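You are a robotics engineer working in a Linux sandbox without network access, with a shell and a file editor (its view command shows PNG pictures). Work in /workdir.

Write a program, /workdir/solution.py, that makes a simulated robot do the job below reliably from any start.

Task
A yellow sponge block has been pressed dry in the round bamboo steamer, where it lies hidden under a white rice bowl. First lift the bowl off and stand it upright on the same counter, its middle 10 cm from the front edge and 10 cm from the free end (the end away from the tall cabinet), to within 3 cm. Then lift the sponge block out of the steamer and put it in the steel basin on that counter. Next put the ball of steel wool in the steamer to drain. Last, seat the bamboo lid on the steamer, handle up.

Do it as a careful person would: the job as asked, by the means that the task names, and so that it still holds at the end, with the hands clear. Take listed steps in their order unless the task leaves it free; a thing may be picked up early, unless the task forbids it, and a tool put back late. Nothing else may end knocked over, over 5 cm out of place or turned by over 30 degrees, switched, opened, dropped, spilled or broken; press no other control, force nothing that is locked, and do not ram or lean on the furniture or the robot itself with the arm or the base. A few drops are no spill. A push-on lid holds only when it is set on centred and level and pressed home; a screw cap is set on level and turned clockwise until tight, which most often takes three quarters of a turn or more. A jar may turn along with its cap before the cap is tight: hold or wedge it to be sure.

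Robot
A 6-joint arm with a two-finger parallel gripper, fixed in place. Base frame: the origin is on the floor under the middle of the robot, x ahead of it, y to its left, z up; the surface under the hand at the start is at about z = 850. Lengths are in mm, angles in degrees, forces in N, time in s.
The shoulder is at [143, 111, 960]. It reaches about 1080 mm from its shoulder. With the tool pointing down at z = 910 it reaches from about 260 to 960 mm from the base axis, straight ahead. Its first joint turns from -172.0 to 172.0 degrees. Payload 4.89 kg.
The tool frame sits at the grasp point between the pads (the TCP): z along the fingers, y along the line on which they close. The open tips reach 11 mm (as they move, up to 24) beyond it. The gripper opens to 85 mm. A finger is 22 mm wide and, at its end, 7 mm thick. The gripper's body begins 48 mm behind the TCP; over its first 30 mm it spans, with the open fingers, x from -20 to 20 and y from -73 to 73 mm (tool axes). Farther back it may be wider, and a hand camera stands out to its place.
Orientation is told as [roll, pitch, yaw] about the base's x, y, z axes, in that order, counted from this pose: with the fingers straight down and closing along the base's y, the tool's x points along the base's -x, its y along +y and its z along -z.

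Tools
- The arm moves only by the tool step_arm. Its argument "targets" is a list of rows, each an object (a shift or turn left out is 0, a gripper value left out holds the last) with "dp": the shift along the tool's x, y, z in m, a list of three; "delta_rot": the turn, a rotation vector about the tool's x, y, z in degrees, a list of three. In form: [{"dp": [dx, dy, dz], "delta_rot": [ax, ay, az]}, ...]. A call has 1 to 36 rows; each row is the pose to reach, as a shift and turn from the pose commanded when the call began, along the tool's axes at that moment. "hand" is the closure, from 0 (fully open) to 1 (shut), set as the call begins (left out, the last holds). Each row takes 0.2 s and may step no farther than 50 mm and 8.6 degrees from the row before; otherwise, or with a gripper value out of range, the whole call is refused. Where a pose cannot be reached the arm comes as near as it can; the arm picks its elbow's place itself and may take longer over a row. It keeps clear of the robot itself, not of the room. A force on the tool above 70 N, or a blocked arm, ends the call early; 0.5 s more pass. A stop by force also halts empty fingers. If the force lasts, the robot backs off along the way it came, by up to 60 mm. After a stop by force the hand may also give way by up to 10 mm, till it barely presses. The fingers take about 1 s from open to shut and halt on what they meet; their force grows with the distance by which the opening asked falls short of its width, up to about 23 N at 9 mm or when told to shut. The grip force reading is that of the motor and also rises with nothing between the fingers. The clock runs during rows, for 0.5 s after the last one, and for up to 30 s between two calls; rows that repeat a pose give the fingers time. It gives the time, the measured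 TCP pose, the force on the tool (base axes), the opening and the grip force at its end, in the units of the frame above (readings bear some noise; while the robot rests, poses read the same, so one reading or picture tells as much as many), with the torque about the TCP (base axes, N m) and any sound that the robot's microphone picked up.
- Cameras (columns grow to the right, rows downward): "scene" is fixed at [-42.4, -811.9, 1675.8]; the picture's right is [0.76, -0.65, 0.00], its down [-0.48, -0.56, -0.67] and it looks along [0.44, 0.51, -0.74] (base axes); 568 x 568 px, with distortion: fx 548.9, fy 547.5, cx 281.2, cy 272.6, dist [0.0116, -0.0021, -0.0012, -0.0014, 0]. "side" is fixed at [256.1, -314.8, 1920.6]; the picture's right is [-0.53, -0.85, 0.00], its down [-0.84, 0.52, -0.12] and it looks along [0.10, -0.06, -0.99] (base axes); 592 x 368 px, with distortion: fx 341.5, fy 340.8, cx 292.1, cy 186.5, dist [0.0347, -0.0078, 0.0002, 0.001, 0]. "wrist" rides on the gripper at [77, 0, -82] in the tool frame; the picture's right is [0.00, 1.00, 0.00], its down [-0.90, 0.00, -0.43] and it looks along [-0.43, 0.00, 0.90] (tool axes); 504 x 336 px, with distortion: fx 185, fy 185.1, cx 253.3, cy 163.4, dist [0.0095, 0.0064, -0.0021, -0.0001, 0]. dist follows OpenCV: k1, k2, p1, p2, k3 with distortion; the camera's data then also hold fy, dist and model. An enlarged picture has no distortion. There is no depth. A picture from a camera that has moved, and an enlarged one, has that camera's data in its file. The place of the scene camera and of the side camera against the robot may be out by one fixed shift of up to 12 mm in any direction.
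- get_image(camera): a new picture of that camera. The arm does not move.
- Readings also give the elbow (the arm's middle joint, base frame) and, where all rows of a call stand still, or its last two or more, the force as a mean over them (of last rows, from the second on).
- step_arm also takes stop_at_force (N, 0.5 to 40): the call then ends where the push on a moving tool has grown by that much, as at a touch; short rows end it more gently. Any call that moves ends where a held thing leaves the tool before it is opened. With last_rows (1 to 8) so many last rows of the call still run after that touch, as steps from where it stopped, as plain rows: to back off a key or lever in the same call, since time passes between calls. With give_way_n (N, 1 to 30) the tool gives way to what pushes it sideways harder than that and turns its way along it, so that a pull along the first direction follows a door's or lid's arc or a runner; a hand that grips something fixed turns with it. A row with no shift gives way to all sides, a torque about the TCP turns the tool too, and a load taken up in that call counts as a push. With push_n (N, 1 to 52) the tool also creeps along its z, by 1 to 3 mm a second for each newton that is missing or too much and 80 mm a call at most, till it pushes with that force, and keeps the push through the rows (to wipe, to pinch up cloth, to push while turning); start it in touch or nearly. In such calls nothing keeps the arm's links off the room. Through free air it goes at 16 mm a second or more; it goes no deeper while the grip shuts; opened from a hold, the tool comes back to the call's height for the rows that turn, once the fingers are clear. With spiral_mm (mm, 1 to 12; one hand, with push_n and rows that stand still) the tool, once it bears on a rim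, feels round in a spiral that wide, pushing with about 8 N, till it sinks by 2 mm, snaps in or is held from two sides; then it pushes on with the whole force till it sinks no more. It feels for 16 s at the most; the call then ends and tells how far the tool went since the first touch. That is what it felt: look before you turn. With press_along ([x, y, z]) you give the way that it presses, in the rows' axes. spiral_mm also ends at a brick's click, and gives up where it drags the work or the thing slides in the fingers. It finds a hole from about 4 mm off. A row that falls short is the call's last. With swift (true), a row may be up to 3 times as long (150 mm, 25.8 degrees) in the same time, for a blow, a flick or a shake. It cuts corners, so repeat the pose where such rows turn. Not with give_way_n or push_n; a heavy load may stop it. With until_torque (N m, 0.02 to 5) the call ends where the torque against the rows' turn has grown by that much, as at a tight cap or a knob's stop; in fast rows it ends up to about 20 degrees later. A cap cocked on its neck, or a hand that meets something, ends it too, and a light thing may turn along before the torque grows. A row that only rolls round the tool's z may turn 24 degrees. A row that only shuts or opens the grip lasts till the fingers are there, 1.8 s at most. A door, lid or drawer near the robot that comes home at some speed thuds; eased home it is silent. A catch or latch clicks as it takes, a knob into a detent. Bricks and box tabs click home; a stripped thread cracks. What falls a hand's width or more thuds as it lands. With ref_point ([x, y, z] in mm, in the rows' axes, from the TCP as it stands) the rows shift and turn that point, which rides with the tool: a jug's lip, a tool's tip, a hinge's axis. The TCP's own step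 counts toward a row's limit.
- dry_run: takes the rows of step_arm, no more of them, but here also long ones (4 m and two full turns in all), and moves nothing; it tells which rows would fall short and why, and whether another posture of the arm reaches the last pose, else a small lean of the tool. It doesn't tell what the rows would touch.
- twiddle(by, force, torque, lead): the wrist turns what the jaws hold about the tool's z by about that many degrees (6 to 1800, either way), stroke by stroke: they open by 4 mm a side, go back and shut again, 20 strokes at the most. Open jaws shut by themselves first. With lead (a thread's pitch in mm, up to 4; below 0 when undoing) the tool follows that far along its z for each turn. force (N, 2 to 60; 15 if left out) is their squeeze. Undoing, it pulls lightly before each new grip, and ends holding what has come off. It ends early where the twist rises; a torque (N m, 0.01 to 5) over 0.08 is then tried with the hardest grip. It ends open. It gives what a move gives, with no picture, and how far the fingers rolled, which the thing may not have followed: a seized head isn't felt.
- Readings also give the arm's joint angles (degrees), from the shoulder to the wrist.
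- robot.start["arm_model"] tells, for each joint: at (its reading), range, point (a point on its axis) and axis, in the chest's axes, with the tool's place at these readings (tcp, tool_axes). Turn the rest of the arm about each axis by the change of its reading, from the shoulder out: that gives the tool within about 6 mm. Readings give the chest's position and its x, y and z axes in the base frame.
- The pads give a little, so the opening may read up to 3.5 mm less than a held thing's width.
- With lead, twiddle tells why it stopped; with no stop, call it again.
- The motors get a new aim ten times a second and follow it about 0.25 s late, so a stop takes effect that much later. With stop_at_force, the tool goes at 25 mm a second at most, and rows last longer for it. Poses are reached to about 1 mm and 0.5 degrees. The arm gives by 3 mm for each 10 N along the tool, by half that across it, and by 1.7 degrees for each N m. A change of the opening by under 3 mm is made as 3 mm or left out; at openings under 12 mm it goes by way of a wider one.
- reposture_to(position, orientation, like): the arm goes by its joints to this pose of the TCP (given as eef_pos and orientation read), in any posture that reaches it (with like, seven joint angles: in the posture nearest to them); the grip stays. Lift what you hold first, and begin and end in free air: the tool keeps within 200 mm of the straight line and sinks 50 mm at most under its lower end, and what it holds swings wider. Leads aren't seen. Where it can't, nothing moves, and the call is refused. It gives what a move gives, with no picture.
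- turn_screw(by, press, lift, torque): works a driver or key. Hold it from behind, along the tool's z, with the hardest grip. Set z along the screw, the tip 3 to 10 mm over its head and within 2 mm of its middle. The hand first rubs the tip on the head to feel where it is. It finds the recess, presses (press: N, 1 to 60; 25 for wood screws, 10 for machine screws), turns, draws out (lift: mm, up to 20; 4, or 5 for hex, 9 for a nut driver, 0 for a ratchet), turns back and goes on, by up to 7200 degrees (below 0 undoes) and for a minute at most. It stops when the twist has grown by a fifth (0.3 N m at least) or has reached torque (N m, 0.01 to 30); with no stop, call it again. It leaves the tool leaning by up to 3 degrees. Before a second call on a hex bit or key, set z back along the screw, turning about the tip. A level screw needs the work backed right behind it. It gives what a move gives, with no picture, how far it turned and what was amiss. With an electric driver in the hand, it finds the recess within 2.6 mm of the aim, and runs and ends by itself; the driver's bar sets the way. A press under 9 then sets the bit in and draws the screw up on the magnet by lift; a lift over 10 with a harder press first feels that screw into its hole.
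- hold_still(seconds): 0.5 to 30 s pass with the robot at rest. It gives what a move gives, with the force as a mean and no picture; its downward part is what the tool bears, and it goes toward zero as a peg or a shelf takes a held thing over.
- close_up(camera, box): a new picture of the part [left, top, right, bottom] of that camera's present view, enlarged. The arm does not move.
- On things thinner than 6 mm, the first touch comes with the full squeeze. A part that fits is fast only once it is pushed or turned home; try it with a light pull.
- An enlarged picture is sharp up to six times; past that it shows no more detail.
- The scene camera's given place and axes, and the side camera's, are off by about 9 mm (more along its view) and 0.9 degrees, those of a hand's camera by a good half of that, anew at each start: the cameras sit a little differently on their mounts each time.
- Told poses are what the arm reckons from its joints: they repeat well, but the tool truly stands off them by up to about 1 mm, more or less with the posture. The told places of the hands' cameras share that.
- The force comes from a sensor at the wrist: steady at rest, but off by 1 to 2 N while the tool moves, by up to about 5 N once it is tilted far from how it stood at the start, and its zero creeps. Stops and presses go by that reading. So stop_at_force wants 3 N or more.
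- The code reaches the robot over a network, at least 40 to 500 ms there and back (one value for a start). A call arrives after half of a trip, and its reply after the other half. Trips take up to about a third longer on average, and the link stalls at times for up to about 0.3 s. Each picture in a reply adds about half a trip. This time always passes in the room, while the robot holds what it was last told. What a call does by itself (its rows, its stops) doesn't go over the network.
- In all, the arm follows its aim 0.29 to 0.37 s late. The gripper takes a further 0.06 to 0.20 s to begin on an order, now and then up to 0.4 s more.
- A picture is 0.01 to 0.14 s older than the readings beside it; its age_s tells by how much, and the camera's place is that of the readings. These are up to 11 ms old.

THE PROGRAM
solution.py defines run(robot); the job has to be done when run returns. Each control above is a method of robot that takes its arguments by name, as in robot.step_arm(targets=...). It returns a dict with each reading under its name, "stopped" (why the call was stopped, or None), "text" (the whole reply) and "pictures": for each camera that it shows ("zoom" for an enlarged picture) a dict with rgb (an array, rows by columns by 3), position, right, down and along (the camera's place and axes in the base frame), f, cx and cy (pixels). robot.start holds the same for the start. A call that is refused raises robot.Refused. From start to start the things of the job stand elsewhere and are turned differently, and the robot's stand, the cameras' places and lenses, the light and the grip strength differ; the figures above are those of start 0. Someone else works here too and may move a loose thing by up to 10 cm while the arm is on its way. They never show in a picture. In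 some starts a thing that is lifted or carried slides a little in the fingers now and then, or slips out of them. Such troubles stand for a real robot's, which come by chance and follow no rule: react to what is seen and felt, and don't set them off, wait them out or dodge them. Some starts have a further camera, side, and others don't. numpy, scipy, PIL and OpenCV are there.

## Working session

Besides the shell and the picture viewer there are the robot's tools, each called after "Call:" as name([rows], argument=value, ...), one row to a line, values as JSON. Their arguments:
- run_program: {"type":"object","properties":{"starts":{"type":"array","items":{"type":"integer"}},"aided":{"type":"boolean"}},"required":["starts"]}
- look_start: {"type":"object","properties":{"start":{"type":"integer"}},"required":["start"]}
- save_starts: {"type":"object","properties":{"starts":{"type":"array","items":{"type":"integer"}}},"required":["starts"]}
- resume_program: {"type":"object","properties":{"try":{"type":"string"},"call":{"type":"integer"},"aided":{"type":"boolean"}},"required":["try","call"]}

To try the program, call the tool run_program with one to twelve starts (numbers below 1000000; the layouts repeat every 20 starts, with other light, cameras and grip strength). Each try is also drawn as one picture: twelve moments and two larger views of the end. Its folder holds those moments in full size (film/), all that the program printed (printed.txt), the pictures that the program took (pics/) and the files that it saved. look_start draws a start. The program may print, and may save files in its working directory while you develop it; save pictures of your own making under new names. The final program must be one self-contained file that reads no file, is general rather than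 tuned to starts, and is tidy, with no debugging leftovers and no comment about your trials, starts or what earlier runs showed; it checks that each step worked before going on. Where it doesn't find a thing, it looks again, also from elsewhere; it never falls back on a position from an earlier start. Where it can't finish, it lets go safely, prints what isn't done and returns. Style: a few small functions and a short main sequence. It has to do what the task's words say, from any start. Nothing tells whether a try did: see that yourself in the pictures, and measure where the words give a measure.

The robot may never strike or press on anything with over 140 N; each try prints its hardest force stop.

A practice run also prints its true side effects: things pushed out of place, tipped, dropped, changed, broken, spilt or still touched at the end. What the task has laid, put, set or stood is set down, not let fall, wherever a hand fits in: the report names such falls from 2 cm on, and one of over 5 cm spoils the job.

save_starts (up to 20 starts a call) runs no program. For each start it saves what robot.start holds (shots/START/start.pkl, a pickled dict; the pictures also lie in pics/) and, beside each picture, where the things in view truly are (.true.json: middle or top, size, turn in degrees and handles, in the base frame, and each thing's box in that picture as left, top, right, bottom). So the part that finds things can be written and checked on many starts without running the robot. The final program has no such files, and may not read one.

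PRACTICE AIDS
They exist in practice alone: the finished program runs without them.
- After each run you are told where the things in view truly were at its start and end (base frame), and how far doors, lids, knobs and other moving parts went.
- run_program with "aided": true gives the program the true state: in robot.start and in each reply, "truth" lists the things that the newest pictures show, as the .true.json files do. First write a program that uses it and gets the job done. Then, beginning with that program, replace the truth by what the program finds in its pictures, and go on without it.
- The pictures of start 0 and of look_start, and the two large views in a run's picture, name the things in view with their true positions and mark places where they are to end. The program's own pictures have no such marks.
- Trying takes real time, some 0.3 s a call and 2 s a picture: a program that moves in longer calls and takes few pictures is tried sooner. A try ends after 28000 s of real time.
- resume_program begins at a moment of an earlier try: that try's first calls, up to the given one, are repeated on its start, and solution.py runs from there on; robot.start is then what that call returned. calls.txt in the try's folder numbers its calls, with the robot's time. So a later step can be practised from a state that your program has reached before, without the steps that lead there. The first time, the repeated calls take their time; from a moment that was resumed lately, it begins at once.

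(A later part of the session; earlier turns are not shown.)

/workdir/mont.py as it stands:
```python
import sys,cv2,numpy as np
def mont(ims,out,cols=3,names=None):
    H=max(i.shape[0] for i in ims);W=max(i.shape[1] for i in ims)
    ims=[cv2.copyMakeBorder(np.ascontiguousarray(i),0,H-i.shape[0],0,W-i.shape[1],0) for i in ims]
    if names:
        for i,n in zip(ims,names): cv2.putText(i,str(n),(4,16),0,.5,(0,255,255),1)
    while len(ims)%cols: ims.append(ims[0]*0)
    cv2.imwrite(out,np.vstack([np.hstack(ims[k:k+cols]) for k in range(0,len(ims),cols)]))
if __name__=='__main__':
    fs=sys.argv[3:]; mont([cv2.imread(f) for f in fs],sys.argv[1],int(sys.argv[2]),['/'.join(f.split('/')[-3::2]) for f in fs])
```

```bash
cd /workdir && ls -la . src && cat src/a_head.py src/b_vision.py
```

```text
.:
total 64
drwxr-xr-x  7 agent agent 4096 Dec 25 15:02 .
drwxr-xr-x 22 root  root  4096 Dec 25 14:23 ..
-rw-r--r--  1 agent agent  922 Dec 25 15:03 M.pkl
-rw-r--r--  1 agent agent  736 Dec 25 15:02 dev.py
-rw-r--r--  1 agent agent 1016 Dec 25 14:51 g.py
-rw-r--r--  1 agent agent  616 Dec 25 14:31 mont.py
-rw-r--r--  1 agent agent 2436 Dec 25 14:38 motion.py
drwxr-xr-x  2 agent agent 4096 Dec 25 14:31 pics
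drwxr-xr-x 17 agent agent 4096 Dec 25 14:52 runs
drwxr-xr-x 22 agent agent 4096 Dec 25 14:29 shots
-rw-r--r--  1 agent agent  392 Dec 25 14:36 show.py
-rw-r--r--  1 agent agent 3530 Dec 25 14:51 solution.py
drwxr-xr-x  2 agent agent 4096 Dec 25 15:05 src
drwxr-xr-x  3 agent agent 4096 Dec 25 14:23 start0
-rw-r--r--  1 agent agent  276 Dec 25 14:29 tr.py
-rw-r--r--  1 agent agent  937 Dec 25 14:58 vis0.py

src:
total 28
drwxr-xr-x 2 agent agent 4096 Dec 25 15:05 .
drwxr-xr-x 7 agent agent 4096 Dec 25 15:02 ..
-rw-r--r-- 1 agent agent 2799 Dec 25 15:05 a_head.py
-rw-r--r-- 1 agent agent 6379 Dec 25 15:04 b_vision.py
-rw-r--r-- 1 agent agent 4543 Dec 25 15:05 b_vision2.py
"""Bowl off the steamer, sponge into the basin, steel wool into the steamer, lid on.

Lengths are in mm and angles in degrees, in the base frame unless said otherwise.
"""
from collections import namedtuple
from itertools import product

import cv2
import numpy as np
from scipy import ndimage, optimize, signal
from scipy.spatial.transform import Rotation

UP = np.array([0.0, 0.0, 1.0])
COUNTER_Z, COUNTER_DEPTH, COUNTER_WIDTH = 850.0, 600.0, 430.0

# Round things: the outline's radius, its height over the foot, and the picture layer that shows it.
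Shape = namedtuple("Shape", "radius height layer")
SHAPES = {"steamer": Shape(100.0, 69.0, "yellow"), "lid": Shape(100.0, 30.0, "yellow"),
          "basin": Shape(85.0, 53.0, "light"), "bowl": Shape(61.0, 52.0, "light")}
Circle = namedtuple("Circle", "centre axis share")
STEAMER_FLOOR, BASIN_FLOOR = 19.0, 7.0
SPONGE_SIZE = (90.0, 60.0, 29.0)
WOOL_RADIUS, WOOL_HEIGHT = 35.0, 31.0


class Trouble(Exception):
    """A step did not go as planned."""


# ---------------------------------------------------------------- geometry

def unit(angle):
    """Level unit vectors with these headings."""
    a = np.radians(angle)
    return np.stack([np.cos(a), np.sin(a), np.zeros_like(a)], -1)


def heading(vector):
    return np.degrees(np.arctan2(vector[1], vector[0]))


def at_height(point, z):
    return np.array([point[0], point[1], z])


def apart(points, other):
    """Distance as seen from above."""
    return np.linalg.norm((points - other)[..., :2], axis=-1)


def grid(centre, half, cell):
    """A level square of points around a centre; x grows with the column and y with the row."""
    steps = np.arange(-(half // cell), half // cell + 1) * cell
    x, y = np.meshgrid(steps, steps)
    return centre + np.stack([x, y, 0 * x], -1)


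def tool_axes(yaw, lean=0.0, toward=0.0):
    """Fingers down, hand camera facing `yaw`, the wrist leant toward the heading `toward`."""
    tip = Rotation.from_rotvec(lean * unit(toward + 90), degrees=True)
    return (tip * Rotation.from_euler("z", yaw, degrees=True)).as_matrix() @ np.diag([-1.0, 1.0, -1.0])


def finger_reach(width):
    """How far the fingertips stand beyond the TCP at this opening."""
    return np.sqrt(57 ** 2 - (width / 2 - 6) ** 2) - 33


def finger_corners(width, side, margin=0.0):
    """Corners of one finger and its links in the tool frame, from the tip to the root."""
    half, tip = width / 2, finger_reach(width)
    sections = [(11, half, half + 7, tip + margin), (11, half, half + 13, tip - 36),
                (20, half / 2, half + 31, tip - 52), (20, 0, max(half + 31, 60), -78)]
    return np.array([[(sx * (x + margin), side * y, z) for sx in (-1, 1) for y in (inner - margin, outer + margin)]
                     for x, inner, outer, z in sections])


# ---------------------------------------------------------------- seeing

class View:
    """A picture with its camera's geometry and the colour layers that the finders use."""

    def __init__(self, picture, mount=np.zeros(6), hidden=()):
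        self.picture = picture
        self.origin, self.axes = camera_pose(picture, mount)
        rgb = picture["rgb"].astype(np.float32) + 4
        tint = np.log(cv2.GaussianBlur(rgb, (0, 0), 1.0))
        tint -= tint[..., 1:2]
        lit = tint[rgb[..., 1] > np.percentile(rgb[..., 1], 30)]
        grey = np.median(lit[lit[:, 2] > np.median(lit[:, 2])], axis=0)
        rgb /= np.exp(grey) * np.median(rgb[..., 1])
        red, warm = (tint - grey)[..., 0], (grey - tint)[..., 2]
        self.layers = {
            "light": rgb.mean(-1),
            "plain": rgb @ np.float32([-1, 1, 1]),
            "yellow": 3 * rgb @ np.float32([-0.25, 1, -0.75]),
            "bamboo": (warm > 0.25) & (red > 0) & (red < 0.42),
            "floor": red > 0.45,
            "green": (red < -0.25) & (warm > 0.2),
            "foam": (red < 0.42) & (warm > 0.95),
            "clear": np.ones(red.shape, np.uint8)}
        for corners in hidden:
            outline = cv2.convexHull(np.int32(self.project(corners).reshape(-1, 2)))
            cv2.fillConvexPoly(self.layers["clear"], outline, 0)

    def project(self, points):
        local = (points - self.origin) @ self.axes
        x, y = (local[..., i] / np.maximum(local[..., 2], 1e-3) for i in (0, 1))
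        k1, k2, p1, p2 = self.picture.get("dist", np.zeros(4))[:4]
        r2 = np.minimum(x * x + y * y, 4)
        gain = 1 + k1 * r2 + k2 * r2 * r2
        x, y = x * gain + 2 * p1 * x * y + p2 * (r2 + 2 * x * x), y * gain + 2 * p2 * x * y + p1 * (r2 + 2 * y * y)
        f = self.picture["f"]
        return np.stack([self.picture["cx"] + f * x, self.picture["cy"] + self.picture.get("fy", f) * y], -1)

    def sample(self, layer, points):
        """The layer's values where these points (rows x columns x 3) appear."""
        where = np.float32(np.clip(self.project(points), -99, 9999))
        border = cv2.BORDER_CONSTANT if layer == "clear" else cv2.BORDER_REPLICATE
        return cv2.remap(np.float32(self.layers[layer]), where, None, cv2.INTER_LINEAR, borderMode=border)


def camera_pose(picture, mount):
    """The camera's place and axes, corrected by a shift and turn in its own frame."""
    told = np.column_stack([picture["right"], picture["down"], picture["along"]])
    return picture["position"] + told @ mount[:3], told @ Rotation.from_rotvec(mount[3:], degrees=True).as_matrix()


def disc_mean(image, inner, outer):
    """Mean over a ring (radii in cells) around every cell."""
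    r = apart(grid(np.zeros(3), outer, 1), 0)
    ring = (r >= inner) & (r <= outer)
    return signal.fftconvolve(image, ring / ring.sum(), "same")


def best_cell(score, points):
    cell = np.unravel_index(np.argmax(score), score.shape)
    return points[cell], score[cell]


def circle_votes(view, shape, points):
    """For each point of a 2 mm grid, the share of a circle around it that runs along an edge."""
    plan = view.sample(shape.layer, points)
    slope = ndimage.gaussian_filter(plan, 1, (0, 1)) + 1j * ndimage.gaussian_filter(plan, 1, (1, 0))
    edges = slope ** 2 / (abs(slope) ** 2 + 0.012 ** 2) * view.sample("clear", points)
    offset = grid(np.zeros(3), shape.radius + 8, 2) @ [1, 1j, 0]
    ring = np.exp(-((abs(offset) - shape.radius) / 2.5) ** 2)
    return signal.fftconvolve(edges, ring * np.exp(-2j * np.angle(offset)) / ring.sum(), "same").real


def trace_edge(view, layer, points, outward, span):
    """Move each point, by up to `span` along `outward`, onto the steepest fall of the layer."""
    steps = np.arange(-span - 2, span + 2.1, 0.25)
    lines = points[:, None] + steps[:, None] * outward[:, None]
    fall = -ndimage.gaussian_filter1d(view.sample(layer, lines), 3, order=1, mode="nearest")
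    peak = fall.argmax(1)
    good = (view.sample("clear", lines).min(1) > 0.9) & (abs(steps[peak]) < span)
    good &= fall.max(1) > 0.25 * np.median(fall.max(1))
    return lines[np.arange(len(lines)), peak][good]


def fit_circle(view, shape, centre, axis=UP, level=True):
    """Refine a round outline of known size in space; unless it is taken as level, its tilt too."""
    def moved(p):
        tilted = axis if level else axis + [p[3] / 100, p[4] / 100, 0]
        return centre + p[:3], tilted / np.linalg.norm(tilted)

    def misses(p):
        middle, normal = moved(p)
        hits = view.origin + rays * (((middle - view.origin) @ normal) / (rays @ normal))[:, None]
        return np.linalg.norm(hits - middle, axis=1) - shape.radius

    for span in (12, 6, 4):
        spokes = unit(np.arange(0, 360, 2.0))
        spokes -= np.outer(spokes @ axis, axis)
        spokes /= np.linalg.norm(spokes, axis=1, keepdims=True)
        rays = trace_edge(view, shape.layer, centre + shape.radius * spokes, spokes, span) - view.origin
        if len(rays) < 30:
            return Circle(centre, axis, 0.0)
        fit = optimize.least_squares(misses, np.zeros(3 if level else 5), loss="cauchy", f_scale=span / 6)
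        centre, axis = moved(fit.x)
    return Circle(centre, axis, np.sum(abs(fit.fun) < 1.5) / len(spokes))


def find_round(view, name, near, reach, foot=COUNTER_Z):
    """The middle of the outline of a round thing within reach of a place, or None."""
    shape = SHAPES[name]
    points = grid(at_height(near, foot + shape.height), reach + shape.radius + 8, 2)
    centre, votes = best_cell(circle_votes(view, shape, points) * (apart(points, near) <= reach), points)
    return centre, votes


def calibrate_mount(sightings):
    """The hand camera's seat on its mount, from (view, rim centre) of the steamer all round: (mount, miss)."""
    rim = at_height(sightings[0][1], COUNTER_Z + SHAPES["steamer"].height)

    def misses(p):
        errors = []
        for view, centre in sightings:
            origin, axes = camera_pose(view.picture, p[:6])
            seen = origin + (1 + p[8] / 100) * axes @ ((centre - view.origin) @ view.axes)
            errors.append((seen - rim - [p[6], p[7], 0]) / [0.5, 0.5, 1.5])
        return np.concatenate([*errors, p[:3] / 6, p[3:6] / 0.4, p[8:] / 0.4])

    fit = optimize.least_squares(misses, np.zeros(9))
    return fit.x, np.abs(fit.fun[:3 * len(sightings)]).max()
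```

```bash
cd /workdir && cat src/b_vision2.py dev.py motion.py tr.py
```

```text
def find_handle(view, lid):
    """The heading (0 to 180) of the lid's handle, which shows as a light ridge between shadows."""
    def ridge(angle):
        along, across = np.meshgrid(np.arange(-15, 15.1, 1.0), np.arange(-11, 11.1, 0.5))
        points = lid.centre + 18 * lid.axis + along[..., None] * unit(angle) + across[..., None] * unit(angle + 90)
        profile = np.log(view.sample("light", points)).mean(1)
        return np.convolve(profile, np.repeat([-1, 0, 1, 0, -1], [6, 4, 12, 4, 6]) / 12, "valid").max()

    angles = np.arange(0.0, 180.0, 2.0)
    scores = ndimage.gaussian_filter1d([ridge(a) for a in angles], 2, mode="wrap")
    return angles[scores.argmax()], scores.max()


def find_sponge(view, near, reach, foot):
    """The sponge's middle, the heading of its long side and its width as it lies, or None."""
    points = grid(at_height(near, foot + SPONGE_SIZE[2]), reach + 60, 1)
    for layers in (["green"], ["green", "foam"]):
        mask = sum(view.sample(layer, points) for layer in layers) * view.sample("clear", points) > 0.5
        labels, count = ndimage.label(ndimage.binary_opening(mask, iterations=3))
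        if count:
            blob = points[labels == np.bincount(labels[labels > 0]).argmax()]
            middle, (length, width), angle = cv2.minAreaRect(np.float32(blob[:, :2]))
            if length < width:
                length, width, angle = width, length, angle + 90
            if 70 < length < 115 and 45 < width < 80 and len(blob) > 0.7 * length * width:
                return at_height(middle, foot), angle, width, length
    return None


def find_wool(view, near, reach, foot, allowed):
    """The middle of the steel wool: a round patch that is rough in every direction."""
    points = grid(at_height(near, foot + 0.55 * WOOL_HEIGHT), reach + 60, 1.5)
    plan = np.log(view.sample("light", points))
    plan -= ndimage.gaussian_filter(plan, 4)
    gx, gy = ndimage.gaussian_filter(plan, 0.8, (0, 1)), ndimage.gaussian_filter(plan, 0.8, (1, 0))
    xx, xy, yy = (ndimage.gaussian_filter(g, 2.5) for g in (gx * gx, gx * gy, gy * gy))
    rough = np.sqrt(np.maximum(xx + yy - np.hypot(xx - yy, 2 * xy), 0))
    usable = view.sample("clear", points) * (1 - view.sample("bamboo", points))
    rough = np.log(np.minimum(rough, 0.12) * usable + 0.015)
    inner, outer = disc_mean(rough, 0, WOOL_RADIUS / 1.5), disc_mean(rough, WOOL_RADIUS / 1.5 + 7, WOOL_RADIUS / 1.5 + 14)
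    score = (inner - outer) * allowed(points) * (apart(points, near) <= reach)
    middle, contrast = best_cell(score, points)
    patch = rough > (inner + outer).flat[score.argmax()] / 2
    for _ in range(3):
        middle = points[patch & (apart(points, middle) < WOOL_RADIUS + 14)].mean(0)
    return middle, contrast


def find_corner(view, inside):
    """The counter's free corner, where floor shows past two edges: (corner, front, end) or None.

    `front` and `end` point out over the edge that faces the robot and over the free end.
    """
    cell, steps = 3, np.arange(-150, 480, 3.0)
    u, v = np.meshgrid(steps, steps)
    best = (0, None, None, None)
    for angle, turn in product(heading(-inside) + np.arange(-70, 71, 3), (-90, 90)):
        points = at_height(inside, COUNTER_Z) + u[..., None] * unit(angle) + v[..., None] * unit(angle + turn)
        floor = view.sample("floor", points) * view.sample("clear", points)
        past_front = ndimage.uniform_filter1d(np.roll(floor, -2, 1) - np.roll(floor, 2, 1), 61, 0, origin=30)
        past_end = ndimage.uniform_filter1d(np.roll(floor, -2, 0) - np.roll(floor, 2, 0), 61, 1, origin=30)
        score = np.maximum(past_front, 0) * np.maximum(past_end, 0) * (np.minimum(u, v) > 30) * (np.maximum(u, v) < 460)
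        corner, score = best_cell(score, points)
        if score > best[0]:
            best = (score, corner, angle, turn)
    score, corner, angle, turn = best
    if score < 0.15:
        return None
    for span in (12, 6):
        back = np.arange(8, 240, 3.0)[:, None]
        edges = [trace_edge(view, "plain", corner - back * unit(angle + turn - out), unit(angle + out + 0 * back[:, 0]), span)
                 for out in (0, turn)]
        fit = optimize.least_squares(
            lambda p: np.concatenate([(e - corner - [p[0], p[1], 0]) @ unit(angle + out + p[2])
                                      for e, out in zip(edges, (0, turn))]), np.zeros(3), loss="cauchy")
        corner, angle = corner + [*fit.x[:2], 0], angle + fit.x[2]
    return corner, angle, turn, score, np.mean(abs(fit.fun) < 2), len(fit.fun)
import numpy as np,pickle,cv2
from tr import *
from mont import mont
import glob
for f in sorted(glob.glob('src/[a-b]_*.py')): exec(open(f).read())
def load(i,run='006'): return pickle.load(open(f'runs/{run}_start{i}/out.pkl','rb'))
def tt(p): return {t['name']:t for t in p['truth']}
def C(p,n): return np.array(tt(p)[n]['centre'])
def mk(p,mount=np.zeros(6)):
    r=p['reading']; R=Rotation.from_euler('xyz',r['orientation'],degrees=True).as_matrix()@np.diag([-1.,1,-1])
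    hid=[np.array(r['eef_pos'])+finger_corners(r['width'],s,4)[k:k+2]@R.T for s in(-1,1) for k in range(3)]
    return View(p,mount,hid)
def br(im): return (255*(im[:,:,::-1]/255)**.6).astype(np.uint8)
np.set_printoptions(precision=1,suppress=True,linewidth=200)
import numpy as np, cv2, pickle
from scipy.spatial.transform import Rotation as Rot
R0=np.diag([-1.,1,-1]); UP=np.array([0,0,1.])
def rot_of(r): return Rot.from_euler('xyz',r['orientation'],degrees=True).as_matrix()@R0
def unit(a): return np.array([np.cos(np.radians(a)),np.sin(np.radians(a)),0])
def tool(yaw,lean=0,toward=0): return (Rot.from_rotvec(np.cross(UP,unit(toward))*lean,degrees=True)*Rot.from_euler('z',yaw,degrees=True)).as_matrix()@R0
class Arm:
    def __init__(s,robot):
        s.robot=robot; s.r=robot.start; s.out={}; s.T={}; s.upd(robot.start)
    def upd(s,r):
        for t in r.get('truth') or []: s.T[t['name']]=t
    @property
    def p(s): return np.array(s.r['eef_pos'],float)
    @property
    def R(s): return rot_of(s.r)
    def log(s,n):
        r=s.r; print(n,'->',r['eef_pos'],r['orientation'],(r['stopped'] or '')[:40],'F',r['contact_force'],r['ft_torque'],'w',r['width'],r['finger_force'],'j',r['joint angles'][0],r['joint angles'][-1],[k+':'+str(r[k]) for k in r if 'sound' in k or 'heard' in k])
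    def go(s,p,R=None,step=40,**kw):
        p=np.array(p,float); R=s.R if R is None else R
        dp=s.R.T@(p-s.p); rv=Rot.from_matrix(s.R.T@R).as_rotvec(degrees=True)
        n=int(min(36,max(1,np.ceil(np.linalg.norm(dp)/step),np.ceil(np.linalg.norm(rv)/8))))
        rows=[dict(dp=(dp*k/n/1000).tolist(),delta_rot=(rv*k/n).tolist()) for k in range(1,n+1)]
        s.r=s.robot.step_arm(targets=rows,**kw); s.log(f'go {np.round(p)}')
        return s.r
    def grip(s,w,n=4):
        s.r=s.robot.step_arm(targets=[dict(dp=[0,0,0])]*n,hand=float(np.clip(1-w/85,0,1))); s.log(f'grip {w}')
    def snap(s,n,cam='wrist',box=None,show=None):
        r=s.robot.get_image(camera=cam) if box is None else s.robot.close_up(camera=cam,box=box)
        s.upd(r); p=list(r['pictures'].values())[0]; p=dict(p,truth=r.get('truth'),reading={k:s.r[k] for k in ('eef_pos','orientation','width')}); s.out[n]=p
        if show: print('   ',n,{k:v for k,v in s.T[show].items() if k not in('box','name')})
        return p
    def zoom(s,n,P,half,show=None):
        c=s.robot.start['pictures'].get('scene') or s.out['s']; d=np.array(P)-c['position']; z=d@c['along']
        u=c['cx']+c['f']*d@c['right']/z; v=c['cy']+c['f']*d@c['down']/z; h=half*c['f']/z
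        return s.snap(n,'scene',[int(max(0,u-h)),int(max(0,v-h)),int(min(568,u+h)),int(min(568,v+h))],show)
    def at(s,n): return np.array(s.T[n]['centre'],float)
import json,pickle,numpy as np,glob
def truth(i):
    T={}
    for f in sorted(glob.glob(f'shots/{i}/pics/*.true.json')):
        for t in json.load(open(f))['things']: T.setdefault(t['name'],t)
    return T
def start(i): return pickle.load(open(f'shots/{i}/start.pkl','rb'))
```

```bash
cd /workdir && cat solution.py && ls runs runs/* | head -80
```

```text
import numpy as np, cv2, pickle
from scipy.spatial.transform import Rotation as Rot
R0=np.diag([-1.,1,-1]); UP=np.array([0,0,1.])
def rot_of(r): return Rot.from_euler('xyz',r['orientation'],degrees=True).as_matrix()@R0
def unit(a): return np.array([np.cos(np.radians(a)),np.sin(np.radians(a)),0])
def tool(yaw,lean=0,toward=0): return (Rot.from_rotvec(np.cross(UP,unit(toward))*lean,degrees=True)*Rot.from_euler('z',yaw,degrees=True)).as_matrix()@R0
class Arm:
    def __init__(s,robot):
        s.robot=robot; s.r=robot.start; s.out={}; s.T={}; s.upd(robot.start)
    def upd(s,r):
        for t in r.get('truth') or []: s.T[t['name']]=t
    @property
    def p(s): return np.array(s.r['eef_pos'],float)
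    @property
    def R(s): return rot_of(s.r)
    def log(s,n):
        r=s.r; print(n,'->',r['eef_pos'],r['orientation'],(r['stopped'] or '')[:40],'F',r['contact_force'],r['ft_torque'],'w',r['width'],r['finger_force'],'j',r['joint angles'][0],r['joint angles'][-1],[k+':'+str(r[k]) for k in r if 'sound' in k or 'heard' in k])
    def go(s,p,R=None,step=40,**kw):
        p=np.array(p,float); R=s.R if R is None else R
        dp=s.R.T@(p-s.p); rv=Rot.from_matrix(s.R.T@R).as_rotvec(degrees=True)
        n=int(min(36,max(1,np.ceil(np.linalg.norm(dp)/step),np.ceil(np.linalg.norm(rv)/8))))
        rows=[dict(dp=(dp*k/n/1000).tolist(),delta_rot=(rv*k/n).tolist()) for k in range(1,n+1)]
        s.r=s.robot.step_arm(targets=rows,**kw); s.log(f'go {np.round(p)}')
        return s.r
    def grip(s,w,n=4):
        s.r=s.robot.step_arm(targets=[dict(dp=[0,0,0])]*n,hand=float(np.clip(1-w/85,0,1))); s.log(f'grip {w}')
    def snap(s,n,cam='wrist',box=None,show=None):
        r=s.robot.get_image(camera=cam) if box is None else s.robot.close_up(camera=cam,box=box)
        s.upd(r); p=list(r['pictures'].values())[0]; p=dict(p,truth=r.get('truth'),reading={k:s.r[k] for k in ('eef_pos','orientation','width')}); s.out[n]=p
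        if show: print('   ',n,{k:v for k,v in s.T[show].items() if k not in('box','name')})
        return p
    def zoom(s,n,P,half,show=None):
        c=s.robot.start['pictures'].get('scene') or s.out['s']; d=np.array(P)-c['position']; z=d@c['along']
        u=c['cx']+c['f']*d@c['right']/z; v=c['cy']+c['f']*d@c['down']/z; h=half*c['f']/z
        return s.snap(n,'scene',[int(max(0,u-h)),int(max(0,v-h)),int(min(568,u+h)),int(min(568,v+h))],show)
    def at(s,n): return np.array(s.T[n]['centre'],float)
LOG=open('log.txt','w')
def print(*x): LOG.write(' '.join(map(str,x))+'\n'); LOG.flush()
def run(robot):
    a=Arm(robot)
    try: job(a)
    finally: pickle.dump(a.out,open('out.pkl','wb'))
def job(a):
    W='steel scourer';S='sponge'
    a.snap('s','scene')
    def rep(tag,n):
        a.snap(tag); print('##',tag,'w',a.r['width'],'ff',a.r['finger_force'],'F',a.r['contact_force'][2],np.round(a.at(n)-a.p),'top',round(a.T[n]['top_z']-a.p[2]),a.r['stopped'])
    for n,R,z,ws in ((S,tool(-45),892,(50,42,35,28)),(W,tool(-45,15,135),873,(50,42,35,28))):
        for w in ws:
            a.snap('x','scene'); s=a.at(n); s[2]=z
            a.go([*a.p[:2],1020],hand=0); a.go(s-130*R[:,2],R); a.snap('y'); s=a.at(n); s[2]=z
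            a.go(s-50*R[:,2],R); a.go(s,R,stop_at_force=6); a.grip(w); rep(f'{n[:3]}{w}g',n)
            a.go(s+120*UP,step=20); rep(f'{n[:3]}{w}a',n)
            a.go(s+120*UP+150*unit(135),step=40); a.go(s+120*UP,step=40); a.r=a.robot.hold_still(seconds=5); rep(f'{n[:3]}{w}b',n)
            a.go(s+20*UP); a.go(s,stop_at_force=3,step=4); a.grip(85); a.go(a.p-60*R[:,2])
runs:
002_start0
003_start0
004_start0
005_start0
006_start1
006_start10
006_start2
006_start3
006_start4
006_start5
006_start6
006_start7
006_start8
006_start9
007_start4

runs/002_start0:
calls.txt
film
film.png
out.pkl
pics
printed.txt
solution.py

runs/003_start0:
calls.txt
film
film.png
out.pkl
pics
printed.txt
solution.py

runs/004_start0:
calls.txt
film
film.png
out.pkl
pics
printed.txt
solution.py

runs/005_start0:
calls.txt
film
film.png
out.pkl
pics
printed.txt
solution.py

runs/006_start1:
calls.txt
film
film.png
log.txt
out.pkl
pics
printed.txt
solution.py

runs/006_start10:
calls.txt
film
film.png
log.txt
out.pkl
pics
printed.txt
solution.py

runs/006_start2:
calls.txt
film
film.png
log.txt
out.pkl
pics
```

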